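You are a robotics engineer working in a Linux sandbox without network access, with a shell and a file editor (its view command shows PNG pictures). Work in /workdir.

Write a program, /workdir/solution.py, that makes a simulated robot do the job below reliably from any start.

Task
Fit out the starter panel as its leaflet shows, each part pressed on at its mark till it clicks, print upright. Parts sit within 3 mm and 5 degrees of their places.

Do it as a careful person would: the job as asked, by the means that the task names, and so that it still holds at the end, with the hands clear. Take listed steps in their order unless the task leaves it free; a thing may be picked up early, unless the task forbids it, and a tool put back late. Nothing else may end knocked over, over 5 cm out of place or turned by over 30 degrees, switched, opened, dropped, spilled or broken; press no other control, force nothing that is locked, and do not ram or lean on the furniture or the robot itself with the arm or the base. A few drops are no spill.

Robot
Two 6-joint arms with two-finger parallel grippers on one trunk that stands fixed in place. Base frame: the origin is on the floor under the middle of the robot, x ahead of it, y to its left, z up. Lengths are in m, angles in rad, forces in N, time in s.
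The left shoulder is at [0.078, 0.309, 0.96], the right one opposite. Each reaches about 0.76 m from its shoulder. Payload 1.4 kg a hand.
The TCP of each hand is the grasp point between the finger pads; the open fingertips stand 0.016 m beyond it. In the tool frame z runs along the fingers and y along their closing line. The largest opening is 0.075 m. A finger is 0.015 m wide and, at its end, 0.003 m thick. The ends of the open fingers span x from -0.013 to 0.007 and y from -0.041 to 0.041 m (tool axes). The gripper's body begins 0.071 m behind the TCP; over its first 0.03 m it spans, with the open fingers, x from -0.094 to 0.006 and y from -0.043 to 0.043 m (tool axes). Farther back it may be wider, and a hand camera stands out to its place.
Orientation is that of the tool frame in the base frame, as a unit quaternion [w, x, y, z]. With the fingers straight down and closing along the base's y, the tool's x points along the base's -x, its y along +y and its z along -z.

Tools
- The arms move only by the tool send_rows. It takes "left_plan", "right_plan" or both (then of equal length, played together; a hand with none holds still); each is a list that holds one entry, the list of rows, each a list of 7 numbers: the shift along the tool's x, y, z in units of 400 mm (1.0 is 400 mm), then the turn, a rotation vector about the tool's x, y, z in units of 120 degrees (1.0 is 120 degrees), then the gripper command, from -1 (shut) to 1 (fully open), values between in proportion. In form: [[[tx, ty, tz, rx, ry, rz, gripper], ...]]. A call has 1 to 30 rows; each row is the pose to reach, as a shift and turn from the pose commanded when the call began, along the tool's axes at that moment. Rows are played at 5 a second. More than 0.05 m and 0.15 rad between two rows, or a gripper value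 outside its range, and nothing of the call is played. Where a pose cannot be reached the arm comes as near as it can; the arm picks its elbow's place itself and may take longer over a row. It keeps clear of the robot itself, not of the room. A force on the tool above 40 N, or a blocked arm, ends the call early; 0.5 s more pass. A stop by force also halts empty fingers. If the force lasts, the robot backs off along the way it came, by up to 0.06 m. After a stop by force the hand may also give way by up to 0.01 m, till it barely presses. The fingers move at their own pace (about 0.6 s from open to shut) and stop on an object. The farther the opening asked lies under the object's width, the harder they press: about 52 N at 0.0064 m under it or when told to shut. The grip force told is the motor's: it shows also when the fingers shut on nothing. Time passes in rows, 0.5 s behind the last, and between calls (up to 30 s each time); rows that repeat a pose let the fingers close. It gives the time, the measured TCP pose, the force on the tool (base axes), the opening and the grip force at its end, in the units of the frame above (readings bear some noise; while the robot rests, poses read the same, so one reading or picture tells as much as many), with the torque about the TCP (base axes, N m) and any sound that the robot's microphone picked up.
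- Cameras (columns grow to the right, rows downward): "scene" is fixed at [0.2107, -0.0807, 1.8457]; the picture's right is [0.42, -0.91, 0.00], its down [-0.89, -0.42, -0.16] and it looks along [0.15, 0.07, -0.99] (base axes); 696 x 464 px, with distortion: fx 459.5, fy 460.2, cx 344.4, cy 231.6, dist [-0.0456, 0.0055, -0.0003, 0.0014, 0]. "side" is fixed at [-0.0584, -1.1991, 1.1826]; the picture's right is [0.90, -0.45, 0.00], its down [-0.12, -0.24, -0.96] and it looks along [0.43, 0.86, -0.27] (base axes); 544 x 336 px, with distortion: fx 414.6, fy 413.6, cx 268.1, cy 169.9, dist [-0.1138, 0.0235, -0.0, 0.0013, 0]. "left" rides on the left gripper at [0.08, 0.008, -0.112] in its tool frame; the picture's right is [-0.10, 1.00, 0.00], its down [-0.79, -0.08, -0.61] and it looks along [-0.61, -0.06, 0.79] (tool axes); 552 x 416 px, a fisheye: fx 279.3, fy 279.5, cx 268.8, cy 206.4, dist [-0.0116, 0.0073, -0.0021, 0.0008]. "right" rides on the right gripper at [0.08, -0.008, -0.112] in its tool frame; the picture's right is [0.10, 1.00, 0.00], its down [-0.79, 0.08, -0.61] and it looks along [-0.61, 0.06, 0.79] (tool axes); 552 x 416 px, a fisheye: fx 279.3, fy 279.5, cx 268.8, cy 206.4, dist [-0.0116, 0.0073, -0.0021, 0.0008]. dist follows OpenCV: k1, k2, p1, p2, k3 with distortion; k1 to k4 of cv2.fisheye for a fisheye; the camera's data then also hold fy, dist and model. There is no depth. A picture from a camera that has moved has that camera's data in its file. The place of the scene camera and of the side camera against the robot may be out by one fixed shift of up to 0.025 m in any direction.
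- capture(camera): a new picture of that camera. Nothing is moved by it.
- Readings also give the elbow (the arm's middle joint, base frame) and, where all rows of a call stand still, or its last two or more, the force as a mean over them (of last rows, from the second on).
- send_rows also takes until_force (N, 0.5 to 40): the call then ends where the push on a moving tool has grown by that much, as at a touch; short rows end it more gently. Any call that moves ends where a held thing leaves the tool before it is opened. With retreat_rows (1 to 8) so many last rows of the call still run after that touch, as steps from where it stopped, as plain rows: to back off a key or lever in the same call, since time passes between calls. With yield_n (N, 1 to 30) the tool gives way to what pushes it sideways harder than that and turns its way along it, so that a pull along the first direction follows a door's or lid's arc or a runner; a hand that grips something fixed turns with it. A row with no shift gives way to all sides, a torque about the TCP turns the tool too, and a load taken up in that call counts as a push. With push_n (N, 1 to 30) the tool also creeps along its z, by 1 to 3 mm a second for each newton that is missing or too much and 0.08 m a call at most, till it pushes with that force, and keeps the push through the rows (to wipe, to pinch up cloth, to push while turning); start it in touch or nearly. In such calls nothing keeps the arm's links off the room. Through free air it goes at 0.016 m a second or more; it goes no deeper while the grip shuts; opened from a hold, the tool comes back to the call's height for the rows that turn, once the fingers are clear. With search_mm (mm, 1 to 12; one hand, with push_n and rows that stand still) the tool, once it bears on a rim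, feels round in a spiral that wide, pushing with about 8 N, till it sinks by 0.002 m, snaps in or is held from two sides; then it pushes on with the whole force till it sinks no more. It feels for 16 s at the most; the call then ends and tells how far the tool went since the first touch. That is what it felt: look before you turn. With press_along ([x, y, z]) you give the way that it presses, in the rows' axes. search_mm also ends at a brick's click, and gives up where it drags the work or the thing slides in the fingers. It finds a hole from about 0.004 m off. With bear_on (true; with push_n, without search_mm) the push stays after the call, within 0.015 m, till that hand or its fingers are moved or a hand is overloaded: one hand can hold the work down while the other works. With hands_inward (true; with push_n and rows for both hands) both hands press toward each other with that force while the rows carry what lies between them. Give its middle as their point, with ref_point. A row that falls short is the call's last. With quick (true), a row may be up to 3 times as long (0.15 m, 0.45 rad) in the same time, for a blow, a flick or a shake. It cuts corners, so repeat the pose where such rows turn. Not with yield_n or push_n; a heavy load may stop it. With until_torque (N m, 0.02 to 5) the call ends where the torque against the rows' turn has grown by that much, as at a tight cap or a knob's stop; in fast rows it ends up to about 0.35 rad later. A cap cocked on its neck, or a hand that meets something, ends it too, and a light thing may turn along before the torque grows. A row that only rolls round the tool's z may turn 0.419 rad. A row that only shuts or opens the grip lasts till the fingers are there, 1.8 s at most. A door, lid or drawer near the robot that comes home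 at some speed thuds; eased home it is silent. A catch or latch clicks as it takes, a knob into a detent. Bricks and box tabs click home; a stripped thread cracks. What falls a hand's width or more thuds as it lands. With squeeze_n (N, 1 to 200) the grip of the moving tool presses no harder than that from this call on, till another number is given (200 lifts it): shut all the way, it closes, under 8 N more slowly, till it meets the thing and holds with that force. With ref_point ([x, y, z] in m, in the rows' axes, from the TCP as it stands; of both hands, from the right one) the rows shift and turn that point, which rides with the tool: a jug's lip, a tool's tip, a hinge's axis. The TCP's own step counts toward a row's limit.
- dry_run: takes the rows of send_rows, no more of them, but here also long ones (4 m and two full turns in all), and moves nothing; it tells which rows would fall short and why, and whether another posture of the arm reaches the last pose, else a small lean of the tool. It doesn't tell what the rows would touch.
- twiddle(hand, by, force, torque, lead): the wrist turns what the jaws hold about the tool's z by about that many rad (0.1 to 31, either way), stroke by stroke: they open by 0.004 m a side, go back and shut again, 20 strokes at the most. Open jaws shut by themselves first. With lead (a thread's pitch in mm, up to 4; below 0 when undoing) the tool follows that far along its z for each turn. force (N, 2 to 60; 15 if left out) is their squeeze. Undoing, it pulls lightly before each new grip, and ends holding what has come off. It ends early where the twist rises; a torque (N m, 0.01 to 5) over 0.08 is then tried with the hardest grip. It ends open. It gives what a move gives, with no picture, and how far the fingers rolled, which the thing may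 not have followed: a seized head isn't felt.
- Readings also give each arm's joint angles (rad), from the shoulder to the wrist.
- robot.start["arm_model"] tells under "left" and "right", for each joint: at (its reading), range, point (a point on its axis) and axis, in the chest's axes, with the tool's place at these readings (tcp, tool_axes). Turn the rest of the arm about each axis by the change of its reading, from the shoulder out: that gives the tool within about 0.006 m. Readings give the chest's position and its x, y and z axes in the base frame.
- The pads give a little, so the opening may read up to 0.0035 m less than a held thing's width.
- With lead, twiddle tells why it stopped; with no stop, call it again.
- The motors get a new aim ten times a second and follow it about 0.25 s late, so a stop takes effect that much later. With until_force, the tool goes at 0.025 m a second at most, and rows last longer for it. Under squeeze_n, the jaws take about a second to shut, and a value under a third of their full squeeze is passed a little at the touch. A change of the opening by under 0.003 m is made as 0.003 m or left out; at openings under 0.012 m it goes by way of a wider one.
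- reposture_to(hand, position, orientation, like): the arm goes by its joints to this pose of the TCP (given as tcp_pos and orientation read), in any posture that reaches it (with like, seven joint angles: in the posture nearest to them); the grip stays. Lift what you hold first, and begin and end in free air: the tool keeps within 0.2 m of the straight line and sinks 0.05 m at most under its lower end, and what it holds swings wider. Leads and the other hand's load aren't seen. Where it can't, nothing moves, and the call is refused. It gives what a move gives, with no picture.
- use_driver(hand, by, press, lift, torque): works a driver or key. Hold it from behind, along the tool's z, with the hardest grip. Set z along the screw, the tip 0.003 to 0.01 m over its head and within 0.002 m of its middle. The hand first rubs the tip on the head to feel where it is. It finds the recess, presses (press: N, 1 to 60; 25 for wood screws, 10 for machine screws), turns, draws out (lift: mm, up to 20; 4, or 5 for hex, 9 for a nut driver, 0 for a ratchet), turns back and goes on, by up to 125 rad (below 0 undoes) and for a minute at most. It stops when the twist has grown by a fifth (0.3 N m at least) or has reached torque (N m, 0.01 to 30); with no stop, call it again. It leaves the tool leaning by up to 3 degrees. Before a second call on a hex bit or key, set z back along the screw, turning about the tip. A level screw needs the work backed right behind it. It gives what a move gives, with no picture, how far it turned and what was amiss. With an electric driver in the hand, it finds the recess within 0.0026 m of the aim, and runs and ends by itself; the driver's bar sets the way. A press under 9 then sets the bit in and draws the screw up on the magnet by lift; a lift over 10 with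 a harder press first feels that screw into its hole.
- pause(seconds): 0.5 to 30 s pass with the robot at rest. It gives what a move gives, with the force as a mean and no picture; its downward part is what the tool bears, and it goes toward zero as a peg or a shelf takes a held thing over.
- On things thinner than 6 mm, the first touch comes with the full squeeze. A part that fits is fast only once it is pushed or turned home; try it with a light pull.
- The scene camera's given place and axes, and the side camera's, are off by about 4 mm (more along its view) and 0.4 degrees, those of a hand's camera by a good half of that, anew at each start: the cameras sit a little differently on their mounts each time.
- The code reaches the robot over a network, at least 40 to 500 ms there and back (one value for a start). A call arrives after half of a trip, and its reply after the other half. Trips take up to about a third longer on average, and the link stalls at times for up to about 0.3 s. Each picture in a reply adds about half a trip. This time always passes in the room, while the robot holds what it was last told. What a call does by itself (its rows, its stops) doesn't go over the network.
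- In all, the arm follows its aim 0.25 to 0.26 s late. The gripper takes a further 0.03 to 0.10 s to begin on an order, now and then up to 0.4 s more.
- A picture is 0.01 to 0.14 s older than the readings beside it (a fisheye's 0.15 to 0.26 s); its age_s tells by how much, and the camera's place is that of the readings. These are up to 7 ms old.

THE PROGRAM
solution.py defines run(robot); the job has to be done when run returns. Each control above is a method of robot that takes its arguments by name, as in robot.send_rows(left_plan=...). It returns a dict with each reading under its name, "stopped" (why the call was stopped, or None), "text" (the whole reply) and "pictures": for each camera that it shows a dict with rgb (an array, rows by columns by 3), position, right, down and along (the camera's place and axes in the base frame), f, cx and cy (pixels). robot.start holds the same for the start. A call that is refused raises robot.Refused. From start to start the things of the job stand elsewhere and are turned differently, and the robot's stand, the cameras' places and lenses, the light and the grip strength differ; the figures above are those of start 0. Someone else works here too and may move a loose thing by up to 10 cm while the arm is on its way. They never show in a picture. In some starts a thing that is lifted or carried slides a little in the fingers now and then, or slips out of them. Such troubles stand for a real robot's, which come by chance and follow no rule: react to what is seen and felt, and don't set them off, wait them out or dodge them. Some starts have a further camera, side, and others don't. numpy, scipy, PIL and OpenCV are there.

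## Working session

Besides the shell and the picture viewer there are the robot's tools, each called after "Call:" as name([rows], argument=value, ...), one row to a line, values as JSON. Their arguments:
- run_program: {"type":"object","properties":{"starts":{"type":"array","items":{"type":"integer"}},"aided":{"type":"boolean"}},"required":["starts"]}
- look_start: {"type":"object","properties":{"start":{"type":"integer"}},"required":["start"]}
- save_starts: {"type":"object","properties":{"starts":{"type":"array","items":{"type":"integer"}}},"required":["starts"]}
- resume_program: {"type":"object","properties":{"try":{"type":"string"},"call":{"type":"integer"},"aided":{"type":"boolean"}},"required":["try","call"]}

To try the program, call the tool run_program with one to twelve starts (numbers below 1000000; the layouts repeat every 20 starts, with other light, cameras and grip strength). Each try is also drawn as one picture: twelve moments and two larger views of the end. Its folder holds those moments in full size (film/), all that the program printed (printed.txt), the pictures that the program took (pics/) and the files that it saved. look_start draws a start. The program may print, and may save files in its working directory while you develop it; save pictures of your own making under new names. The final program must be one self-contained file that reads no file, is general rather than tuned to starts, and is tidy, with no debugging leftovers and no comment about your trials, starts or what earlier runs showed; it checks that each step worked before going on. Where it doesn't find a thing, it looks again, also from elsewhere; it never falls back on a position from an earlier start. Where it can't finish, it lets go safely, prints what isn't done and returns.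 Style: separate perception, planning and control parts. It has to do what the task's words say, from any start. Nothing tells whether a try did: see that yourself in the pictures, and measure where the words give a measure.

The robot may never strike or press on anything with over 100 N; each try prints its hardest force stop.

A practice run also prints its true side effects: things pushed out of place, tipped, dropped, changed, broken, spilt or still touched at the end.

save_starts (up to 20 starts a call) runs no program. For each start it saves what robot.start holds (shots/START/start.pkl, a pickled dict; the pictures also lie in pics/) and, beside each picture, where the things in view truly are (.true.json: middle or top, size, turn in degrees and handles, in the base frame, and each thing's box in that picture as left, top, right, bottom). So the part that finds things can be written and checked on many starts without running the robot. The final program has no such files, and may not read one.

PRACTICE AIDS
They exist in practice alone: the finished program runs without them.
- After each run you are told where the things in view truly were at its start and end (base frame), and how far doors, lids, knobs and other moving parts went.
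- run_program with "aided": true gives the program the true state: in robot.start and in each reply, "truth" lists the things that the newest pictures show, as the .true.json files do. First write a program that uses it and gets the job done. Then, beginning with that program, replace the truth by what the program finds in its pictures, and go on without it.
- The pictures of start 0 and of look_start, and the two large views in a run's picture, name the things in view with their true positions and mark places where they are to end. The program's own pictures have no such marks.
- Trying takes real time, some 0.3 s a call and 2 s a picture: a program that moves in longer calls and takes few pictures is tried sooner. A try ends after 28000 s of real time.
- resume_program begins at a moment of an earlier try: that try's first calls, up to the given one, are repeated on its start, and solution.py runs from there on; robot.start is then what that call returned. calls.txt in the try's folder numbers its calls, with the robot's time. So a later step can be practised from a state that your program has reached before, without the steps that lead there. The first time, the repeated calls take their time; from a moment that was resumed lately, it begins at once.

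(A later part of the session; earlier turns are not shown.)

```bash
cd /workdir; sed -n 100,180p runs/028_start177/out.txt | cut -c1-260; ls runs/028_start177 | head -20
```

```text
3.7 1.7     #263 m0.72 e0.6   at [-0.4  0.3  0.2  2.   0.5 -0.7] 0.6
f1.8     #269 m0.67 e0.8      confirm timer 0.85 moved 0.2 1.2
STEP 3 timer left down cost 9.2 at [-239.8   55.5    2.7] up [ 1. -0. -0.] z [-0. -0. -1.] pad [ 0.   0.  56.3] y [ 0. -1. -0.] # 269 cpu 31 min 10
f1.2     #271 m0.67 e1.0      confirm timer 0.86 moved 0.0 0.1
f1.0 1.0     #273 m0.70 e1.1      confirm timer 0.87 moved 0.4 0.3
f0.9 1.0    gap 44.3 of 44.6
f2.6     #277 m0.66 e0.8      load ['0.92', '0.92', '0.92'] [ 0.5  0.  -0.   1.1 -2.2 -6. ]
   then False 8.1 [-257.6   29.6    3.1] z [-0. -0. -1.]
f4.1 f3.5 3.3 2.5 0.9     #282 m0.54 e1.1   at [ -0.6  -1.1   0.7   5.9 -10.    2.5] 1.5
f1.3     #288 m0.68 e0.5      confirm timer 0.81 moved 1.2 0.9
STEP 3 timer left down cost 9.2 at [-241.    54.7    3.3] up [ 1.  0. -0.] z [-0. -0. -1.] pad [ 0.   0.  56.3] y [ 0. -1. -0.] # 288 cpu 33 min 10
f3.3     #290 m0.68 e1.4      confirm timer 0.81 moved 0.3 0.1
f2.8 2.8     #292 m0.54 e1.4      confirm timer 0.83 moved 0.1 0.2
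f1.8 1.8    gap 44.3 of 44.6
f2.2     #296 m0.65 e0.9      load ['0.89', '0.89', '0.89'] [ 0.1  0.1  0.   0.3  4.3 -6.9]
   then False 8.1 [-209.6   42.4    3.1] z [-0. -0. -1.]
f1.3 f1.2 1.1     #300 m0.99 e0.5   at [ 0.3  0.8  0.9  3.9  1.6 -0.5] 1.3
f0.9     #306 m0.92 e1.6      confirm timer 0.89 moved 0.8 1.2
STEP 3 timer left down cost 9.5 at [-238.2   55.6    3. ] up [ 1.  0. -0.] z [ 0.1 -0.1 -1. ] pad [ 0.   0.  56.3] y [ 0. -1. -0.] # 306 cpu 34 min 11
f1.8     #308 m0.89 e1.0      confirm timer 0.78 moved 0.4 0.4
f1.0 1.0     #310 m0.90 e0.7      confirm timer 0.75 moved 0.2 0.1
f1.5 1.5    gap 44.3 of 44.6
f1.1     #314 m0.89 e1.4      load ['0.90', '0.90', '0.90'] [ 0.8  0.1  0.5  2.7  7.9 -8.3]
   then False 8.3 [-270.4   42.4    3.1] z [-0.1 -0.1 -1. ]
f2.7 f0.6 0.7     #318 m0.67 e1.2   at [-1.4 -0.3  0.4 -0.2 -3.1  2. ] 1.5
f1.6     #324 m0.73 e1.0      confirm timer 0.66 moved 0.8 1.8
STEP 3 timer left down cost 19.7 at [-243.    55.2    3.7] up [ 1. -0.  0.] z [-0.1 -0.1 -1. ] pad [ 0.   0.  56.3] y [ 0. -1. -0.] # 324 cpu 36 min 11
f1.7     #326 m0.74 e1.2      confirm timer 0.65 moved 0.3 0.1
f2.5 2.5     #328 m0.72 e1.1      confirm timer 0.70 moved 0.5 1.0
f1.5 1.5    gap 44.3 of 44.6
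f2.3     #332 m0.74 e0.8      load ['0.86', '0.86', '0.86'] [ 0.4 -0.1  0.4  9.7  8.3 -9.2]
   then False 20.4 [-349.6   38.9    3.1] z [-0.1 -0.  -1. ]
f4.4 f42.8 44.7   SETBACK something is in the way of the left hand
f1.7     #338 m0.95 e3.4      load ['0.19', '0.21', '0.22'] [-0.6 -0.2 -0.3 -1.8  1.8 -0.6]
f7.7 f44.7 48.6   SETBACK something is in the way of the left hand
f1.5     #345 m0.98 e3.9      load ['0.19', '0.20', '0.17'] [-0.8  0.6 -0.5 -0.1  5.3 11. ]
f6.2 f44.4 45.2   SETBACK something is in the way of the left hand
f2.0     #351 m0.96 e2.1      load ['0.11', '0.12', '0.19'] [-0.9  0.  -0.6 -5.   1.4  6.1]
f4.6 f44.2 44.0   SETBACK something is in the way of the left hand
f1.2     #357 m0.82 e1.6      load ['0.14', '0.12', '0.12'] [-1.  -0.1 -0.7 -0.8  3.2  0.2]
f6.8 f43.0 46.9   SETBACK something is in the way of the left hand
f0.3     #363 m0.99 e0.5      load ['0.13', '0.14', '0.15'] [-1.1  0.1 -0.7 -1.1  0.5  2.7]
f4.4 f43.9 46.2   SETBACK something is in the way of the left hand
f1.1     #369 m0.94 e0.7      load ['0.15', '0.15', '0.19'] [-1.   0.3 -0.7  0.2  1.1  2.4]
f5.5 f43.9 47.3   SETBACK something is in the way of the left hand
FAILED 3
f2.0     #377 m0.70 e2.2      load ['0.23', '0.23', '0.21'] [-0.5 -0.1 -0.5 -0.9 -1.4  0.6]
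f10.2 f47.6 51.3   SETBACK something is in the way of the left hand
f2.6     #384 m0.86 e2.0      load ['0.17', '0.18', '0.21'] [-0.5  0.5 -0.4 -1.   0.9  3.4]
f4.8 f43.0 44.3   SETBACK something is in the way of the left hand
f1.8     #391 m0.59 e0.8      load ['0.06', '0.16', '0.13'] [ 0.9  0.  -9.6 -8.7  3.6 10.3]
f3.9 f37.1 43.0   SETBACK something is in the way of the left hand
f1.0     #398 m0.80 e1.8      load ['0.07', '0.14', '0.12'] [  1.8   0.2 -10.2  -3.4   3.6   7.3]
f4.9 f28.1 28.8   SETBACK something is in the way of the left hand
f1.3     #405 m0.64 e1.8      load ['0.07', '0.15', '0.15'] [ 0.9  0.3 -9.2 -5.6  0.6 10.5]
f1.4 f20.6 23.0   SETBACK something is in the way of the left hand
f0.7     #412 m0.88 e1.4      load ['0.13', '0.15', '0.16'] [-2.2  0.1 -1.5 -2.2  1.5  2.6]
f5.0 f17.4 18.7   SETBACK something is in the way of the left hand
f0.9     #419 m0.81 e2.5      load ['0.19', '0.21', '0.16'] [-2.1 -0.8 -1.7 -5.1  4.9 -1.3]
f4.8 f16.7 17.7   SETBACK something is in the way of the left hand
FAILED 4
f3.6     #425 m0.83 e1.5      load ['0.19', '0.20', '0.12'] [-2.2  0.1 -1.4 -4.2  2.8  5.9]
f2.1 f14.1 14.6 14.1 13.9 12.7   SETBACK something is in the way of the left hand
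f1.2     #434 m0.82 e1.3      load ['0.18', '0.17', '0.12'] [-1.6 -0.1 -1.  -1.3  0.4  0.9]
f3.6 f18.8 19.8   SETBACK something is in the way of the left hand
f1.4     #441 m0.79 e1.9      load ['0.16', '0.20', '0.22'] [-1.9 -0.3 -1.3 -3.   1.4  1.2]
f1.4 f11.5 12.3 12.3 12.3 12.2   SETBACK something is in the way of the left hand
f2.2     #450 m0.67 e0.5      load ['0.15', '0.15', '0.17'] [-1.7 -0.  -1.2 -3.9  2.1  5. ]
f1.9 f6.0 5.7 5.5 5.4 5.3     #456 m0.56 e1.9   at [-0.   3.5  5.9  8.2 -4.9 -0.3] 6.8
f7.8 7.3 7.0 7.2 7.1     #461 m0.55 e1.3   at [ 0.   3.6  6.1  5.9 -5.2 -0.3] 7.1
f1.5     #468 m0.63 e0.9      confirm timer 0.04 moved 12.7 1.4
  SETBACK the timer didn't stay as it was set down
STEP 5 end stop right down cost 17.9 at [ 338.3 -132.1   -2.5] up [-1.  0. -0.] z [-0.  -0.1 -1. ] pad [-4.7  0.  19.4] y [0. 1. 0.] # 468 cpu 47 min 19
f1.4 f3.1     #472 m0.63 e1.8      confirm end stop 0.80 moved 1.1 0.3
f2.5 2.5     #474 m0.62 e1.6      confirm end stop 0.73 moved 1.3 0.5
f1.2 1.3    gap 47.0 of 47.8
f0.8     #478 m0.65 e1.8      load ['0.82', '0.82', '0.83'] [-0.8  0.1 -0.2 -2.6 -0.4  4.9]
   then False 16.4 [313.8 -75.   -3. ] z [-0.1 -0.  -1. ]
f1.9 f0.8 0.9     #481 m0.98 e1.8   at [-2.3 -0.2  0.4 -1.2  4.3  1.2] 2.3
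f1.3     #487 m0.97 e0.2      confirm end stop 0.92 moved 1.7 1.8
STEP 5 end stop right down cost 13.8 at [326.7 -81.4  -3. ] up [-1.  0. -0.] z [-0.7 -0.  -0.7] pad [-4.8  0.  22.9] y [ 0. -1.  0.] # 487 cpu 60 min 20
calls.txt
film
film.png
log00.pkl
log01.pkl
log02.pkl
out.txt
pics
printed.txt
solution.py
```

```bash
cd /workdir; cat src/k_arm.py src/d_robot.py
```

```text
# =============================================================================
# Control: one arm, steered by its joints
# =============================================================================

class Setback(Exception):
    """A step went wrong in a way that a fresh look and another attempt may mend."""


class Ear:
    """Counts the parts that were heard to click home, less those that were heard to pop off."""

    def __init__(self):
        self.count = 0

    def listen(self, reply):
        for sound in re.findall("snap|click|pop", str(reply.get("heard"))):
            self.count += -1 if sound == "pop" else 1


class Lag:
    """How far ahead of the soft, sticky joints their aims have to be; learnt from moves through free air.

    The unknowns, six of each: the joints' friction, their droop, and an offset of the commanded pose."""

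    FRICTION = np.array([3.5, 5.5, 7, 9.5, 10.5, 11]) * 0.001
    SIGMA = np.r_[0.3 * FRICTION, [0.003] * 6, [0.7 * MM] * 3, [0.002] * 3]
    FRICTION_BY_LOAD = np.array([0.1, 0.125, 0.1, 0.08, 0.11, 0.1])
    DROOP_BY_WEIGHT = np.array([0, 0.03, 0, 0, 0.06, 0])

    def __init__(self, kinematics):
        self.kinematics = kinematics
        self.values, self.covariance = np.r_[self.FRICTION, np.zeros(12)], np.diag(self.SIGMA ** 2)

    def _slopes(self, q, direction):
        jacobian = self.kinematics.jacobian(within_ranges(q), PAD)
        return np.c_[np.diag(direction), np.eye(6), np.linalg.pinv(jacobian)]

    def lead(self, q, direction, torques):
        """For joints to move in these directions (0: to rest easy) while they put these torques on a load."""
        weight = self.kinematics.weight_torques(q)
        effort = torques - self.DROOP_BY_WEIGHT * weight + direction * self.FRICTION_BY_LOAD * np.abs(weight - torques)
        return self._slopes(q, direction) @ self.values + effort / JOINT_STIFFNESS

    def learn(self, q, direction, surprise):
        slopes, surprise = self._slopes(q, direction)[direction != 0], surprise[direction != 0]
        noise = (slopes[:, 12:] * self.SIGMA[12:] ** 2) @ slopes[:, 12:].T + 0.0015 ** 2 * np.eye(len(slopes))
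        self.covariance += np.diag((0.07 * self.SIGMA) ** 2)
        spread = slopes @ self.covariance @ slopes.T
        misfit = surprise @ np.linalg.solve(spread + noise, surprise)
        gain = self.covariance @ slopes.T @ np.linalg.inv(spread + noise * max(misfit / 12, 1) ** 2)
        self.values += gain @ surprise
        self.covariance -= gain @ slopes @ self.covariance


class Arm:
    """Sends rows that make the joints follow given angles."""

    REST = np.zeros(6)

    def __init__(self, robot, hand, ear):
        self.robot, self.hand, self.ear = robot, hand, ear
        self.kinematics = Kinematics(hand)
        self.lag, self.calibration, self.correction = Lag(self.kinematics), None, pose()
        self.q, self.drift, self.torques = np.zeros((3, 6))
        self.read(robot.start)
        self.aim, self.adrift, self.opening, self.burden = self.q, True, FULL_GAP, 0.0

    def read(self, reply):
        """Take in a reply.  The joints read in coarse steps; the places of the tool and the elbow refine them."""
        w, *xyz = reply[self.hand + "_orientation"]
        self.told = pose(Rotation.from_quat([*xyz, w]).as_matrix(), reply[self.hand + "_tcp_pos"])
        q = self.kinematics.refine(np.delete(reply[self.hand + "_joint angles"], 2), self.told[:3, 3], reply[self.hand + "_elbow"])
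        self.drift = np.clip(self.drift + (q - self.q) / 0.002, -1, 1)
        self.q, self.gap = q, reply[self.hand + "_finger_gap"]
        self.ear.listen(reply)

    @property
    def tool(self):
        """The tool's pose in the world, as corrected by the last picture."""
        return self.correction @ self.calibration.tool(self.q, self.drift, self.torques)

    @property
    def centred(self):
        """The readings with each joint in the middle of its play."""
        return self.q - self._play(self.q, self.drift)

    def joints(self, tool):
        return self.calibration.joints(inverse(self.correction) @ tool)

    def jacobian(self, point):
        return self.calibration.jacobian(self.q, point)

    def _play(self, q, direction):
        return self.calibration.true_angles(q) - self.calibration.true_angles(q, direction) if self.calibration else 0

    def _aim(self, q, direction):
        lifting = self.burden * self.kinematics.jacobian(q, PAD)[2]
        return q + self._play(q, direction) + self.lag.lead(q, direction, self.torques + lifting)

    def _resume(self):
        """Command the pose that the arm has, so that rows count from a known pose again.  Close to the robot's own
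        body this is refused, and the arm stays adrift till a later move."""
        q, T = self.q, self.kinematics.forward(self.q)
        x, y, z, w = Rotation.from_matrix(T[:3, :3]).as_quat().tolist()
        with contextlib.suppress(self.robot.Refused):
            self.read(self.robot.reposture_to(hand=self.hand, position=T[:3, 3].tolist(), orientation=[w, x, y, z],
                                              like=np.insert(q, 2, 0).tolist()))
            self.aim, self.adrift = q, False
        note(*["  ADRIFT"] * self.adrift)

    def _send(self, aims, pace=1.0):
        """Lead the joints' aims through these angles, at that share of the top speed."""
        if self.adrift:
            self._resume()
        steps, last = [], self.aim
        for aim in map(within_ranges, aims):
            poses = self.kinematics.forward(np.linspace(last, aim, 9))
            moves = np.linalg.inv(poses[:-1]) @ poses[1:]
            size = max(np.linalg.norm(moves[:, :3, 3], axis=1).max() / 0.046,
                       np.linalg.norm(rotvec(moves[:, :3, :3]), axis=1).max() / 0.135)
            steps += list(np.linspace(last, aim, int(8 * size / pace) + 2)[1:])
            last = aim
        for first in range(0, len(steps), 20):
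            chunk = steps[first:first + 20]
            moves = inverse(self.kinematics.forward(self.aim)) @ self.kinematics.forward(chunk)
            rows = np.c_[moves[:, :3, 3] / 0.4, rotvec(moves[:, :3, :3]) / np.radians(120),
                         np.full(len(chunk), np.clip(2 * self.opening / FULL_GAP - 1, -1, 1))]
            try:
                reply = self.robot.send_rows(**{self.hand + "_plan": [rows.tolist()]})
            except self.robot.Refused as refusal:
                raise Setback(f"the {self.hand} arm refused a move: {refusal}") from None
            self.read(reply)
            self.aim = chunk[-1]
            if reply["stopped"] or any("out of reach" in key for key in reply):
                self.aim, self.adrift, self.torques = self.q, True, self.REST
                raise Setback(f"the {self.hand} arm fell short: {reply['stopped'] or 'out of reach'}")

    def follow(self, waypoints, pace=1.0):
        """Move through free air along these readings."""
        self.torques = self.REST
        aims, last = [], self.centred
        for q in waypoints:
            travel = q - last
            direction = np.clip(travel / 0.004, -1, 1)
            under_way = last + travel * min(0.03 / (np.abs(travel).max() + 1e-9), 0.3)
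            aims += [self._aim(under_way, direction), self._aim(q, direction)]
            last = q
        self._send(aims + aims[-1:] * 2, pace)
        note(follow=(self.hand, last - travel, last, self.aim, self.q))
        note("f%.1f" % (apart(self.kinematics.forward(last), self.kinematics.forward(self.centred))[0] * 1000), end=" ")
        if np.abs(travel).max() > 0.2 and not self.adrift:
            self.lag.learn(last, direction * (np.abs(travel) > 0.015), last - self.centred)

    def _step(self, step, urge=0.0, pace=1.0):
        """Move some joints a little, with an extra urge against sticking, while the others rest."""
        before = self.centred
        self._send([self._aim(before + step + urge * np.sign(step), np.sign(step))] * 2, pace)
        note(nudge=(self.hand, before, before + step, self.aim, self.centred))
        return (self.centred - before) * np.sign(step) < 0.4 * np.abs(step)

    def steer(self, tool, tolerance, limit=5 * MM, point=PAD, weights=PLAIN_WEIGHTS):
        """Go slowly to a nearby pose, till a point of the tool frame misses its place by a weighted twist this small."""
        q, urge = self.joints(tool), np.zeros(6)
        if np.abs(q - self.q).max() > 0.7:
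            raise Setback(f"the {self.hand} hand's goal has moved too far")
        if self.torques.any() or np.linalg.norm(PLAIN_WEIGHTS @ self.jacobian(point) @ (q - self.centred)) > 6 * MM:
            self.follow([q], 0.35)
        for enough in [tolerance] * 6 + [max(tolerance, 3 * MM)] * 4:
            jacobian = weights @ self.jacobian(point)
            error = jacobian @ (q - self.centred)
            step = plan_nudge(jacobian, error)
            note("%.1f" % (np.linalg.norm(error) * 1000), end=" ")
            if not enough < np.linalg.norm(error) < 15 * MM or not step.any() or urge.max() > 0.007:
                break
            urge += 0.0025 * self._step(step, urge)
        if np.linalg.norm(jacobian @ (q - self.centred)) > limit:
            self.adrift = True
            raise Setback(f"something is in the way of the {self.hand} hand")

    def lower(self, point, height):
        """Lower a point of the tool frame by the shoulder alone, so that its way there is certain."""
        step = SHOULDER * max(height / -self.jacobian(point)[2, 1], LEAST_STEPS[1])
        if self._step(step).any():
            self._step(step, 0.005)

    def stir(self, point, offset):
        """Urge a point of the tool frame round a place beside it in a narrowing spiral, so lightly that anything stops it."""
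        spiral = np.r_[0.3, 0.65, np.linspace(1, 0, 38)] * np.exp(1j * np.linspace(0, 7 * np.pi, 40))
        jacobian = self.jacobian(point)[:2]
        compliance = jacobian * LIGHT_JOINTS / JOINT_STIFFNESS
        forces = 1.3 * np.c_[spiral.real, spiral.imag] + np.clip(np.linalg.solve(compliance @ jacobian.T, offset), -1, 1)
        steps = forces @ compliance
        directions = np.sign(np.diff(steps, axis=0, prepend=0))
        self._send([self._aim(self.centred + step, direction) for step, direction in zip(steps, directions)])

    def press(self, point, force):
        """Bear with this force (world axes) on what a point of the tool frame rests on.  The shoulder sinks first,
        so that friction keeps the point in place while the other joints take up their play."""
        jacobian, start = self.jacobian(point), self.centred + 0.012 * SHOULDER * (not self.torques.any())
        aims = [] if self.torques.any() else [self._aim(start, SHOULDER)] * 3
        before = self.calibration.true_angles(self.q, self.drift, self.torques)
        self.torques = force @ jacobian[:3]
        give = self.calibration.true_angles(self.q, self.drift, self.torques) - before
        sink = max(jacobian[2] @ give, 0) / -jacobian[2, 1] + 0.002
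        self._send(aims + [self._aim(start + sink * SHOULDER, SHOULDER)] * 2, 0.3)
        note(nudge=(self.hand, start, start + sink * SHOULDER, self.aim, self.centred))

    def relax(self):
        self.torques = self.REST
        self._step(self.REST, pace=0.3)

    def grip(self, opening):
        if self.torques.any():
            self.relax()
        self.opening = opening
        self._send([self._aim(self.centred, self.REST)] * 5)


# =============================================================================
# The robot's kinematics and hull, in its own base frame.  All take batches.
# =============================================================================

JOINT_LOW = np.array([-2.583, -1.536, 0.5, -1.536, 0.035, -2.059])
JOINT_HIGH = np.array([3.019, 2.059, 2.9, 1.536, 3.107, 2.059])
JOINT_STIFFNESS = np.array([80.0, 80, 80, 10, 10, 10])
PARKED = np.array([-0.6, 0.05, 1.6, 1.3, 1.57, 0.0])
FULL_GAP = 0.075
SHOULDER_BEAM = Shape([box("black", (-80, 160), 900, (830, 885))], spacing=1)


def spin(axis, angles):
    """Rotations about the x (0), y (1) or z (2) axis."""
    R = np.zeros(np.shape(angles) + (3, 3))
    a, b = (axis + 1) % 3, (axis + 2) % 3
    R[..., axis, axis] = 1
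    R[..., a, a] = R[..., b, b] = np.cos(angles)
    R[..., b, a] = np.sin(angles)
    R[..., a, b] = -R[..., b, a]
    return R


class Kinematics:
    """A yaw joint, three pitch joints, a side swing and a roll."""

    OFFSET, UPPER_ARM, FOREARM, FOREARM_BEND, WRIST = 0.02, 0.264, 0.25224, 0.24017, 0.074
    TCP = np.array([0.044, 0, 0.1664])

    def __init__(self, hand):
        self.sign = 1 if hand == "right" else -1
        self.foot = np.array([0.06, -0.3 * self.sign, 0.96])

    def chain(self, q):
        """The tool's pose, and a point on the axis and the axis of each joint."""
        q = np.moveaxis(np.asarray(q, float), -1, 0)
        yaw = spin(2, self.sign * q[0])
        shoulder = self.foot + self.OFFSET * yaw[..., 0]
        elbow = shoulder + self.UPPER_ARM * (yaw @ spin(1, q[1]))[..., 2]
        wrist = elbow + self.FOREARM * (yaw @ spin(1, q[1] + q[2] - self.FOREARM_BEND))[..., 2]
        pitched = yaw @ spin(1, q[1] + q[2] + q[3])
        swing = wrist + self.WRIST * pitched[..., 2]
        R = pitched @ spin(0, self.sign * (q[4] - np.pi / 2)) @ spin(2, self.sign * q[5])
        T = np.zeros(R.shape[:-2] + (4, 4))
        T[..., :3, :3], T[..., :3, 3], T[..., 3, 3] = R, swing + R @ self.TCP, 1
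        points = np.stack([self.foot + 0 * shoulder, shoulder, elbow, wrist, swing, swing], -2)
        axes = np.stack([self.sign * yaw[..., 2]] + [yaw[..., 1]] * 3
                        + [self.sign * pitched[..., 0], self.sign * R[..., 2]], -2)
        return T, points, axes

    def forward(self, q):
        return self.chain(q)[0]

    def backward(self, T):
        """Joint angles for tool poses; they lie outside the joints' ranges where a pose is out of reach."""
        R = T[..., :3, :3]
        x, y, z = np.moveaxis(T[..., :3, 3] - R @ self.TCP - self.foot, -1, 0)
        yaw = np.arctan2(y, x)
        R = spin(2, -yaw) @ R
        pitch = np.arctan2(R[..., 0, 2], R[..., 2, 2]) % (2 * np.pi)
        swing = np.arcsin(np.clip(-R[..., 1, 2], -1, 1))
        roll = np.arctan2(R[..., 1, 0], R[..., 1, 1])
        out, up = np.hypot(x, y) - self.OFFSET - self.WRIST * np.sin(pitch), z - self.WRIST * np.cos(pitch)
        a, b = self.UPPER_ARM, self.FOREARM
        bend = np.arccos(np.clip((out ** 2 + up ** 2 - a ** 2 - b ** 2) / (2 * a * b), -1, 1))
        lean = np.arctan2(out, up) - np.arctan2(b * np.sin(bend), a + b * np.cos(bend))
        elbow = bend + self.FOREARM_BEND
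        return np.stack([self.sign * yaw, lean, elbow, pitch - lean - elbow,
                         np.pi / 2 + self.sign * swing, self.sign * roll], -1)

    def jacobian(self, q, point):
        """Velocity of a point (given in the tool frame) and the tool's spin, for each joint."""
        T, points, axes = self.chain(q)
        lever = (T[..., :3, :3] @ point + T[..., :3, 3])[..., None, :] - points
        return np.swapaxes(np.concatenate([np.cross(axes, lever), axes], -1), -1, -2)

    def refine(self, q, tcp, elbow):
        """The angles near q that put the TCP and the elbow at these places."""
        T, points, axes = self.chain(q)
        slopes = np.r_[self.jacobian(q, np.zeros(3))[:3], np.cross(axes, points[2] - points).T * (np.arange(6) < 2)]
        error = np.r_[tcp - T[:3, 3], elbow - points[2]]
        return q + np.clip(np.linalg.solve(slopes.T @ slopes + 0.02 * np.eye(6), slopes.T @ error), -0.0015, 0.0015)

    def weight_torques(self, q):
        """Roughly the torque (N m) that the arm's own weight puts on each joint."""
        T, points, axes = self.chain(q)
        hand = T[..., :3, :3] @ (-0.044, 0, -0.09) + T[..., :3, 3]
        torques = 0
        for place, weight, joints in ((hand, 10, 6), (points[..., 3, :], 13, 3), (points[..., 2, :], 12, 2)):
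            torques = torques - weight * np.cross(axes, place[..., None, :] - points)[..., 2] * (np.arange(6) < joints)
        return torques

    def link_spheres(self, q):
        """Centres and radii of spheres round the wrist and the forearm."""
        _, points, axes = self.chain(q)
        elbow, wrist, swing = (points[..., k, :] for k in (2, 3, 4))
        centres = [swing - 0.04 * self.sign * axes[..., 4, :], wrist, 0.75 * wrist + 0.25 * elbow, (wrist + elbow) / 2]
        return np.stack(centres, -2), np.array([0.04, 0.045, 0.045, 0.045])


def joint_slack(q):
    """How far (rad) the joints are from the nearest end of their ranges; the roll, which needs less, counts thrice."""
    return (np.minimum(q - JOINT_LOW, JOINT_HIGH - q) * (1, 1, 1, 1, 1, 3)).min(-1)


def within_ranges(q):
    """Angles that the joints can take; an elbow that is too straight is bent so that the hand hardly moves."""
    q = q + max(JOINT_LOW[2] + 0.003 - q[2], 0) * np.array([0, -0.5, 1, -0.5, 0, 0])
    return np.clip(q, JOINT_LOW + 0.003, JOINT_HIGH - 0.003)


# A finger in sections, from its tip up: tool z, its span in tool x and its thickness (mm); and its convex hull.
FINGER_SECTIONS = np.array([(16, -5, 6, 3), (-11, -31, 6, 6.4), (-32, -52, 6, 15.5), (-46, -94, 6, 22), (-64, -94, 6, 24)])
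FINGER_HULL = np.array([(16, -6, 7, 3), (-46, -94, 7, 20), (-64, -94, 7, 24)])


def finger_section(z):
    return [np.interp(-z, -FINGER_HULL[:, 0], FINGER_HULL[:, k]) for k in (1, 2, 3)]


def finger_corners(side, gap):
    """The corners of each stretch of one finger, in the tool frame."""
    rings = np.array([[(x, side * (gap / MM / 2 + y), z) for x in (back, front) for y in (0, thickness)]
                      for z, back, front, thickness in FINGER_SECTIONS]) * MM
    return [np.vstack(pair) for pair in zip(rings, rings[1:])]


def hand_spheres():
    """Spheres that fill the shut hand: centres, radii, and the finger (-1, 1, or 0 for none) each moves with."""
    spheres = [(x, y, -74, 13, 0) for x in (-83, -57, -31, -5) for y in (-33, -11, 11, 33)]
    spheres += [(-44, 0, z, 34, 0) for z in (-110, -138, -166)] + [(84, 0, -117, 22, 0), (35, 0, -112, 10, 0)]
    for z in (14.5, 9, 2, -6, -15, -26, -38, -53):
        back, front, thickness = finger_section(z)
        radius = thickness / 2
        count = int(np.ceil((front - back - thickness) / max(7, 1.3 * radius))) + 1
        spheres += [(x, side * radius, z, radius, side)
                    for x in np.linspace(back + 1.4 * radius, front - radius, count) for side in SIDES]
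    spheres = np.array(spheres, float)
    return spheres[:, :3] * MM, spheres[:, 3] * MM, spheres[:, 4]


HAND_CENTRES, HAND_RADII, HAND_SIDES = hand_spheres()
FINGER_EDGES = np.array([(x * MM, side, z * MM) for z in range(16, -46, -4) for x in finger_section(z)[:2] for side in SIDES])
```

```bash
cd /workdir; cat src/l_skills.py | head -260
```

```text
# =============================================================================
# Control: looking, picking, setting down and pressing on
# =============================================================================

EMPTY_GAP = 3 * MM

# The attempts to press a part on: how far off its seat it is aimed (mm), and whether it is stirred on the rim.
ATTEMPTS = [((0, 0, 0), False), ((-1, 0, 0), True), ((1, -0.7, 0), False), ((-2, 0.7, 0), False), ((2, 0, 0), True)]


class Workcell:
    """Both arms and the scene.  One arm works at a time, while the other is parked."""

    def __init__(self, robot):
        self.robot, self.scene, self.ear = robot, Scene(), Ear()
        self.arms = {hand: Arm(robot, hand, self.ear) for hand in HANDS}
        self.arm = self.arms["left"]
        self.load = self.hold = None
        self.suspects, self.astray = [], False
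        self.stand = inverse(pose(about(Z, -90), (0.45, 0, 0.74)))
        self.random = np.random.default_rng(0)

    @property
    def foot(self):
        """The held part's origin in the tool frame."""
        return inverse(self.hold.grasp)[:3, 3]

    @property
    def clicks(self):
        """Above zero once the held part has clicked, below zero if a fitted part has come off."""
        return self.ear.count - len(self.scene.fitted)

    @property
    def calibrations(self):
        return {hand: arm.calibration for hand, arm in self.arms.items()}

    def planner(self):
        """A planner for the part in the hand."""
        return Planner(self.calibrations, self.scene.obstacles(self.load), self.load, self.hold)

    # ---- getting about

    def space(self, arm, wary=False):
        """What an arm has to keep clear of; `wary` adds all places where an unseen part may be."""
        return Space(arm.calibration, self.scene.obstacles(self.load) + [UNSURVEYED] * wary)

    def use(self, hand):
        if self.arm is not self.arms[hand]:
            self.park()
            self.arm = self.arms[hand]
            self.arm.adrift = True
        return self.arm

    def park(self):
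        if np.abs(self.arm.q - PARKED).max() > 0.1:
            self.travel(PARKED)

    def travel(self, q, wary=False):
        arm = self.arm
        load = Body(self.load.shape, inverse(self.hold.grasp)) if self.load else None
        way = self.space(arm, wary).route(arm.q, q, max(arm.gap, arm.opening), load)
        if way is None:
            raise Setback(f"the {arm.hand} arm has no free way")
        arm.correction = pose()
        arm.follow(way, 0.7 if load else 1.0)

    def back_off(self):
        """Raise the hand a little, as far as the arm's reach and the robot's own body let it."""
        arm = self.arm
        q = np.array([arm.joints(shift(share * HOVER * way_out(arm.tool)) @ arm.tool) for share in (1, 0.7, 0.4)])
        free = (joint_slack(q) > 0) & (self.space(arm).spheres(q, arm.gap)[2] > -5 * MM)
        if free.any():
            self.lift(q[free.argmax()], 0.35)

    def lift(self, q, pace):
        """Raise the hand to these readings.  If it holds a part, a pop on the way is that part's own."""
        count = min(self.ear.count, len(self.scene.fitted))
        self.arm.follow([q], pace)
        if self.load:
            self.ear.count = max(self.ear.count, count)

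    # ---- looking

    def look(self):
        """A picture from the working hand, placed in the world."""
        arm, calibration = self.arm, self.arm.calibration
        arm.correction = pose()
        view = View(self.robot.capture(camera=arm.hand)["pictures"][arm.hand], arm.tool @ calibration.mount)
        view.block_hand(arm.tool, arm.gap)
        self.place_load()
        note(before=view.T)
        fit, holds = self.scene.register(view, 2 * calibration.doubt(arm.q))
        if holds:
            calibration.learn(arm.q, arm.drift, view.T, fit.information)
        arm.correction = view.T @ inverse(calibration.mount) @ inverse(arm.tool)
        self.place_load()
        note(look=(self, view))
        if self.scene.parts and fit.weight.sum() > 60 and fit.match < 0.33:
            self.astray = True
            raise Setback("the panel isn't where it was")
        return view

    def place_load(self):
        if self.load:
            self.load.T = self.arm.tool @ inverse(self.hold.grasp)

    def allow_shift(self, distance):
        for calibration in self.calibrations.values():
            calibration.loosen(distance)

    def look_at(self, point, distance, merit):
        """Look at a point from the viewpoint that a function of the readings and lines of sight rates best."""
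        for extra in (0, 0.04, 0.08):
            q, sights = self.space(self.arm, True).viewpoints(np.array(point), distance + extra)
            if len(q):
                self.arm.opening = FULL_GAP
                self.travel(q[merit(q, sights).argmax()], True)
                return [self.look()]
        return []

    def find_panel(self, *searches):
        """With the arms parked, place the robot roughly in the world, by the fixed camera."""
        picture = self.robot.capture(camera="scene")["pictures"]["scene"]
        for search in searches:
            self.stand = inverse(search_panel(View(picture, self.stand @ camera_pose(picture)), *search)) @ self.stand

    def find_panel_again(self):
        """Find out how the panel has slid on its board."""
        before = self.stand
        self.back_off()
        self.park()
        self.find_panel((0.14, 0.12, [0], range(-30, 31, 3), 6 * MM), (0.14, 0.02, [0], np.arange(-3, 3.1, 0.3), 2 * MM))
        self.scene.leave_behind(self.stand @ inverse(before))
        for calibration in self.calibrations.values():
            note("  RELOCATE", to_twist(self.stand @ inverse(before)) * 1000, calibration.slide * 1000)
            calibration.relocate(self.stand @ inverse(before))
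        self.astray = False

    def calibrate(self, hand):
        """Look at the panel in postures as unlike each other as may be."""
        arm, postures, views = self.use(hand), [], []

        def merit(q, sights):
            novelty = [np.linalg.norm((q - other) * (1, 1, 1, 1, 1, 0.6), axis=1) for other in postures]
            return -4 * sights[:, 2] + (np.min(novelty, 0) if postures else -0.3 * np.abs(q[:, 5]))

        for x, y, distance in ((0, 0, 0.36), (0.03, 0, 0.33)) + ((0.05, -0.03, 0.3),) * 3 + ((0.1, 0, 0.3),):
            views += self.look_at((arm.kinematics.sign * x, y, 0), distance, merit)
            postures.append(arm.q)
        return views

    def scan(self, hand, spots, distance=0.29):
        """Look down on each of these spots; after the first survey, never twice from the same place."""
        arm = self.use(hand)

        def merit(q, sights):
            return -6 * sights[:, 2] - 0.3 * np.abs(q - arm.q).max(1) - 0.5 * np.abs(arm.calibration.tool(q)[:, 0, 0])

        spots = spots + self.random.uniform(-0.025, 0.025, np.shape(spots)) * bool(self.scene.parts)
        return [view for x, y in spots for view in self.look_at((x, y, 0), distance, merit)]

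    def scan_side(self, hand):
        spots = [(0.18, 0.16), (0.19, 0.02), (0.19, -0.13), (0.29, -0.07), (0.29, 0.08), (0.38, 0.14), (0.39, 0), (0.38, -0.14)]
        return self.scan(hand, np.array(spots) * (self.arms[hand].kinematics.sign, 1))

    def start_up(self):
        """Find the panel, learn the arms' errors, and find the parts and the leaflet."""
        mounts = {hand: inverse(arm.told) @ camera_pose(self.robot.start["pictures"][hand]) for hand, arm in self.arms.items()}
        for hand in HANDS:
            self.use(hand).follow([PARKED])
        self.find_panel((0.42, 0.25, np.arange(-0.1, 0.11, 0.05), range(-30, 31, 5), 12 * MM),
                        (0.42, 0.03, np.arange(-0.04, 0.041, 0.01), range(-3, 4), 6 * MM))
        for hand, arm in self.arms.items():
            arm.calibration = Calibration(arm.kinematics, self.stand, mounts[hand])
        views = []
        for hand, calibration in self.calibrations.items():
            own = self.calibrate(hand) + self.scan_side(hand)
            calibration.fingertips = find_fingertips(own, calibration.mount)
            calibration.solve()
            calibration.home = calibration.base
            views += own
        self.scene.leaflet = find_leaflet(views)
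        self.scene.revise(views, WHOLE_TABLE)

    def search(self, point, least=0.47):
        """Look anew at the surroundings of a point, and at the whole table if a part stays missing."""
        note("  SEARCH", point * 1000, [k.name for k in self.scene.missing])
        ring = np.array([(0, 0), (0.06, 0.06), (0.06, -0.06), (-0.06, -0.06), (-0.06, 0.06)])
        hand = self.arm.hand if abs(point[0]) < 0.08 else HANDS[int(point[0] > 0)]
        views = self.scan(hand, point[:2] + ring, 0.27)
        self.scene.revise(views, point[:2] + np.outer(SIDES, (0.18, 0.18)))
        if self.scene.missing:
            views += self.scan(hand, 1.3 * ring + (0, -0.03)) + self.scan_side(hand) + self.scan_side(HANDS[hand == HANDS[0]])
            self.scene.revise(views, WHOLE_TABLE, least)

    def watch_load(self):
        """Look how the part lies in the hand, and where that is."""
        view = self.look()
        if self.arm.gap < EMPTY_GAP or not self.scene.track_load(view, self.arm.tool, self.load):
            raise Setback(f"the {self.load.kind.name} doesn't show in the hand as it was taken")
        self.hold = self.hold._replace(grasp=inverse(self.load.T) @ self.arm.tool)
        note(held_T=self.load.T)

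    def miss(self, T):
        """By what twist, about its own origin and in the world's axes, the held part misses a pose."""
        self.place_load()
        return to_twist(shift(-T[:3, 3]) @ self.load.T @ pose(T[:3, :3].T))

    # ---- handling

    def check_pick(self, part, hold):
        """Look whether a part, and those round it, are still where a hold can take it."""
        view, scene = self.look(), self.scene
        if not scene.confirm([view], part) and scene.shown(view, part) > 0.3:
            raise Setback(f"the {part.kind.name} isn't where it was")
        if not Planner(self.calibrations, scene.obstacles(part), part).allows(hold):
            raise Setback(f"the {part.kind.name} can't be taken that way after all")
        strays = [other for other in scene.strays(view, part.middle) if other not in self.suspects]
        if strays:
            self.suspects += strays
            raise Setback(f"the {strays[0].kind.name} near the {part.kind.name} isn't where it was")

    def grasp(self, part, hold):
        """From above, bring the fingers round a part, clear of its shoulders till the last, and shut them."""
        arm = self.arm
        arm.steer(approach(part, hold, 14 * MM, SHOULDER_ROOM), 3 * MM, 8 * MM)
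        self.check_pick(part, hold)
        arm.steer(part.T @ hold.reach, 1.8 * MM)
        slide = to_twist(inverse(part.T @ hold.reach @ shift(PAD)) @ arm.tool @ shift(PAD)) * (1, 0, 1, 0, 1, 0)
        arm.grip(0)
        note("   gap %.1f of %.1f" % (arm.gap * 1000, hold.width * 1000))
        if abs(arm.gap - hold.width) > 4 * MM:
            raise Setback(f"the fingers didn't shut on the {part.kind.name} as they should")
        self.load, self.hold = part, hold._replace(grasp=hold.grasp @ shift(PAD) @ from_twist(slide) @ shift(-PAD))
        arm.burden = part.kind.weight
        part.visited.append(part.T)

    def pick(self, part, hold):
        arm = self.use(hold.hand)
        arm.opening = hold.opening
        self.travel(arm.calibration.joints(approach(part, hold, HOVER, SHOULDER_ROOM)))
        self.check_pick(part, hold)
        try:
            self.grasp(part, hold)
        except Setback:
            arm.grip(hold.opening)
            raise
        finally:
            self.back_off()
        self.watch_load()
        if np.abs(self.miss(part.visited[-1])[:3]).max() < 8 * MM:
            raise Setback(f"the {part.kind.name} doesn't come up")

    def bring(self, T, tolerance, weights=PLAIN_WEIGHTS, rounds=1):
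        """Steer the held part to a nearby pose, and look by how much it misses that."""
        for _ in range(rounds):
            self.arm.steer(T @ self.hold.grasp, 0.8 * tolerance, 8 * MM, self.foot, weights)
            self.look()
```

```bash
cd /workdir; cat src/l_skills.py | sed -n 261,500p
```

```text
            note("   at", self.miss(T) * 1000, "%.1f" % (np.linalg.norm(weights @ self.miss(T)) * 1000), held_T=self.load.T)
            miss = np.linalg.norm(weights @ self.miss(T))
            if miss < tolerance:
                break
        return miss

    def let_go(self):
        self.arm.burden = 0.0
        self.arm.grip(self.arm.gap + JAW_ROOM)
        self.load = self.hold = None
        self.back_off()

    def set_down(self, T):
        arm, part = self.arm, self.load
        self.travel(arm.calibration.joints(shift(HOVER * Z) @ T @ self.hold.grasp))
        try:
            self.bring(shift(7 * MM * Z) @ T, 3 * MM, rounds=2)
        except Setback:
            if self.miss(T)[2] > 18 * MM:
                part.visited.append(T)
                raise
        arm.lower(self.foot, part.corners[:, 2].min() - BOARD_Z)
        arm.press(self.foot, -3 * Z)
        self.place_load()
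        self.let_go()
        if not self.scene.confirm([self.look()], part):
            raise Setback(f"the {part.kind.name} didn't stay as it was set down")

    def enter(self, goal, rim, leeway):
        """Line the held part up just over the rim of its seat, and lower it."""
        jacobian, size = self.arm.jacobian(self.foot), self.load.shape.size
        slant = 2.5 * MM * jacobian[:3, 1] / jacobian[2, 1]
        slant[0] = max(slant[0], 0.2 * MM - leeway)
        weights = sliding_weights(jacobian, 0.25, (0.02, 0.04, np.clip(2.2 * size[0], 0.025, 0.1)))
        if self.bring(shift(rim * Z + slant) @ goal, 0.75 * MM, weights, rounds=3) > 3.5 * MM:
            raise Setback(f"the {self.load.kind.name} can't be lined up with its seat")
        self.arm.lower(self.foot, self.miss(goal)[2] - rim + 3.5 * MM)
        note("   low", self.miss(goal) * 1000)

    def press_home(self, seat, bias):
        """Press harder and harder, leaning a little towards the middle of the seat, till the part clicks or strays."""
        lean = np.clip(-1500 * self.miss(seat)[:2], -2, 2) + (bias, 0)
        for force in np.linspace(12, HARDEST_PRESS, 4):
            note("   F%.0f" % force, self.miss(seat) * 1000)
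            if self.clicks or np.abs(self.miss(seat)[:2]).max() > 6 * MM:
                break
            self.arm.press(self.foot, np.r_[lean, -force])
        note(*["   click at", self.arm.torques @ np.linalg.pinv(self.arm.jacobian(self.foot)[:3])] * (self.clicks > 0))
        self.arm.relax()

    def stays_down(self, height):
        """Pull at the held part by aiming the soft arm that much higher; tells whether the part holds against that."""
        arm, start = self.arm, self.arm.tool
        self.lift(arm.joints(shift(height * Z) @ start), 0.2)
        note("   pull %.0f rose %.1f" % (height * 1000, (arm.tool[2, 3] - start[2, 3]) * 1000))
        if arm.tool[2, 3] - start[2, 3] > 4 * MM + height / 5:
            return False
        arm.relax()
        return True

    def grip_higher(self):
        """Take a part that has caught on its seat a little higher up, in case the fingertips stand on something."""
        arm = self.arm
        arm.grip(arm.gap + 6 * MM)
        with contextlib.suppress(Setback):
            arm.steer(shift(5 * MM * Z) @ self.load.T @ self.hold.grasp, 1.5 * MM)
        arm.grip(0)
        note("   HIGHER", to_twist(inverse(self.hold.grasp) @ inverse(self.load.T) @ arm.tool) * 1000, arm.gap)
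        slide = to_twist(inverse(self.load.T @ self.hold.grasp) @ arm.tool) * (1, 0, 1, 0, 1, 0)
        self.hold = self.hold._replace(grasp=self.hold.grasp @ from_twist(slide))

    def proves_fast(self, seat, bias=0.0):
        """Whether the held part has clicked on, or does so from a higher grip.  One that has only caught on its seat
        would drag the panel along, so it is pulled straight off."""
        if self.clicks > 0:
            return True
        if self.stays_down(15 * MM):
            if self.clicks <= 0:
                self.grip_higher()
                self.press_home(seat, bias)
            if self.clicks > 0 or self.stays_down(HOVER):
                return True
        self.ear.count -= max(self.clicks, 0)
        return False

    def press_on(self, step, seat):
        """Press the held part on till it clicks; where it doesn't, lift it off and try again a little to the side."""
        arm, part = self.arm, self.load
        over, bias = shift(10 * MM * X + HOVER * Z) @ seat, 0.0
        self.travel(arm.calibration.joints(over @ self.hold.grasp))
        for offset, stirred in ATTEMPTS:
            self.ear.count -= max(self.clicks, 0)
            if self.clicks:
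                raise Setback("a fitted part has come off")
            self.watch_load()
            if not self.planner().can_press(seat):
                raise Setback(f"the {part.kind.name} has slid in the fingers")
            goal, leeway = plan_seat(self.scene, step, seat)
            aside = shift(np.array(offset) * MM)
            note("   goal", to_twist(inverse(seat) @ goal) * 1000, "leeway %.1f" % (leeway * 1000), goal=(goal, step.rim))
            self.bring(shift(4 * MM * X + (step.rim + 8 * MM) * Z) @ goal, 3 * MM)
            self.enter(aside @ goal, step.rim, leeway)
            if stirred:
                arm.stir(self.foot, -self.miss(aside @ goal)[:2])
            self.press_home(aside @ seat, bias)
            if self.clicks <= 0:
                self.look()
                note("   stuck", self.miss(goal) * 1000, "bias %.1f" % bias)
                if self.miss(goal)[2] < step.rim - 2.5 * MM:
                    bias = np.clip(bias - 1500 * self.miss(goal)[0], -4, 2)
            if self.proves_fast(seat, bias):
                self.leave_on(step)
                self.check_seated(part)
                note("   SEATED", part.kind.name, to_twist(shift(-seat[:3, 3]) @ part.T @ pose(seat[:3, :3].T)) * 1000)
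                return
            self.lift(arm.joints(over @ self.hold.grasp), 0.35)
        raise Setback(f"the {part.kind.name} didn't click")

    def leave_on(self, step):
        """Let go of the held part, which is fast on its seat."""
        if self.clicks <= 0 and not self.load.step:
            print(f"The {step.kind.name} holds against a hard pull, though no click was heard.")
            note("  SILENT")
        self.load.T, self.load.step = step.seat, step
        self.ear.count = len(self.scene.fitted)
        self.let_go()

    def check_seated(self, part):
        """Look whether a part that has clicked has stayed on, from above if the hand hides it."""
        if not self.scene.confirm([self.look()], part):
            views = self.scan(self.arm.hand, part.middle[:2] + np.outer(SIDES, (0.04, 0.02)))
            if any(self.scene.plain_in(view, part) for view in views) and not self.scene.confirm(views, part):
                part.step = None
                raise Setback(f"the {part.kind.name} came off again")

    def carry_out(self, planned, step):
        """Pick a part up and take it where it goes best as it really lies in the hand."""
        part = planned.part
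        self.allow_shift(0.7 * MM)
        part.tried.append(part.T @ planned.hold.reach)
        self.pick(part, planned.hold)
        move = self.planner().onward(step)
        note("   then", move.pressing, "%.1f" % move.cost, move.destination[:3, 3] * 1000, "z", (move.destination @ self.hold.grasp)[:3, 2])
        if planned.pressing:
            part.tried.append(planned.destination @ planned.hold.grasp)
        if np.isinf(move.cost):
            raise Setback(f"the {part.kind.name} lies badly in the hand")
        if move.pressing:
            self.press_on(step, move.destination)
        else:
            self.set_down(move.destination)

    def recover(self, step):
        """Put things straight between two moves: let go of a part that has clicked, count the fitted part next to
        the work as loose if one has popped, set any other part down, or look for it if the hand has lost it."""
        if self.load and (self.load.step or np.abs(self.miss(step.seat)[:3]).max() < 10 * MM and self.proves_fast(step.seat)):
            self.leave_on(step)
        while self.clicks < 0 and self.scene.fitted:
            note("  BLAME")
            min(self.scene.fitted, key=lambda part: part.distance(apply(step.seat, step.kind.shape.middle))).step = None
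        if self.astray or self.arm.calibration.slide > 13 * MM:
            self.find_panel_again()
        if not self.load:
            return
        self.arm.grip(0)
        if self.arm.gap < EMPTY_GAP:
            self.scene.parts.remove(self.load)
            self.load, self.hold, self.arm.burden = None, None, 0.0
            self.back_off()
            self.search(self.arm.tool[:3, 3])
        else:
            self.back_off()
            with contextlib.suppress(Setback):
                self.watch_load()
            self.set_down(self.planner().aside(step.seat).destination)


# =============================================================================
# The job
# =============================================================================

def do_step(cell, step, most_moves=30, most_dead_ends=3):
    """Work at one step of the leaflet till it is done or an earlier one has come undone; tells whether it came to that."""
    scene, before = cell.scene, cell.scene.fitted
    spared, doubtful, dead_ends = [], None, 0
    for _ in range(most_moves):
        move = None
        try:
            cell.recover(step)
            if scene.fitted != before or dead_ends > most_dead_ends:
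                break
            if doubtful is not None:
                cell.search(doubtful, 0.5 - 0.03 * dead_ends)
                doubtful = None
            move = plan_step(cell.calibrations, scene, step, spared)
            if move:
                note(move=(step, move))
                spared.append(move.part)
                cell.carry_out(move, step)
            else:
                note("  DEAD END")
                doubtful = next((part.middle for part in scene.loose if part.kind is step.kind), np.zeros(3))
                spared, dead_ends = [], dead_ends + 1
        except Setback as setback:
            print(f"Fitting the {step.kind.name}: {setback}.")
            note("  SETBACK", setback, setback=1)
            cell.allow_shift(3 * MM)
            if move and not cell.load:
                doubtful = move.part.middle
    return scene.fitted != before


def finish(cell, step):
    """Put down whatever is still in a hand, and take the hands clear."""
    for _ in range(3):
        try:
            cell.recover(step)
            return cell.park()
        except Setback as setback:
            print(f"Clearing the hands: {setback}.")


def run(robot):
    cell, step = Workcell(robot), STEPS[0]
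    try:
        cell.start_up()
    except Setback as setback:
        print(f"Looking over the table: {setback}.")
    else:
        for _ in range(2 * len(STEPS)):
            step = cell.scene.open_steps[0]
            if not do_step(cell, step) or not cell.scene.open_steps:
                break
        finish(cell, step)
    left = ", ".join(step.kind.name for step in cell.scene.open_steps)
    print(f"Not fitted: {left}." if left else "The panel is fitted out.")
```

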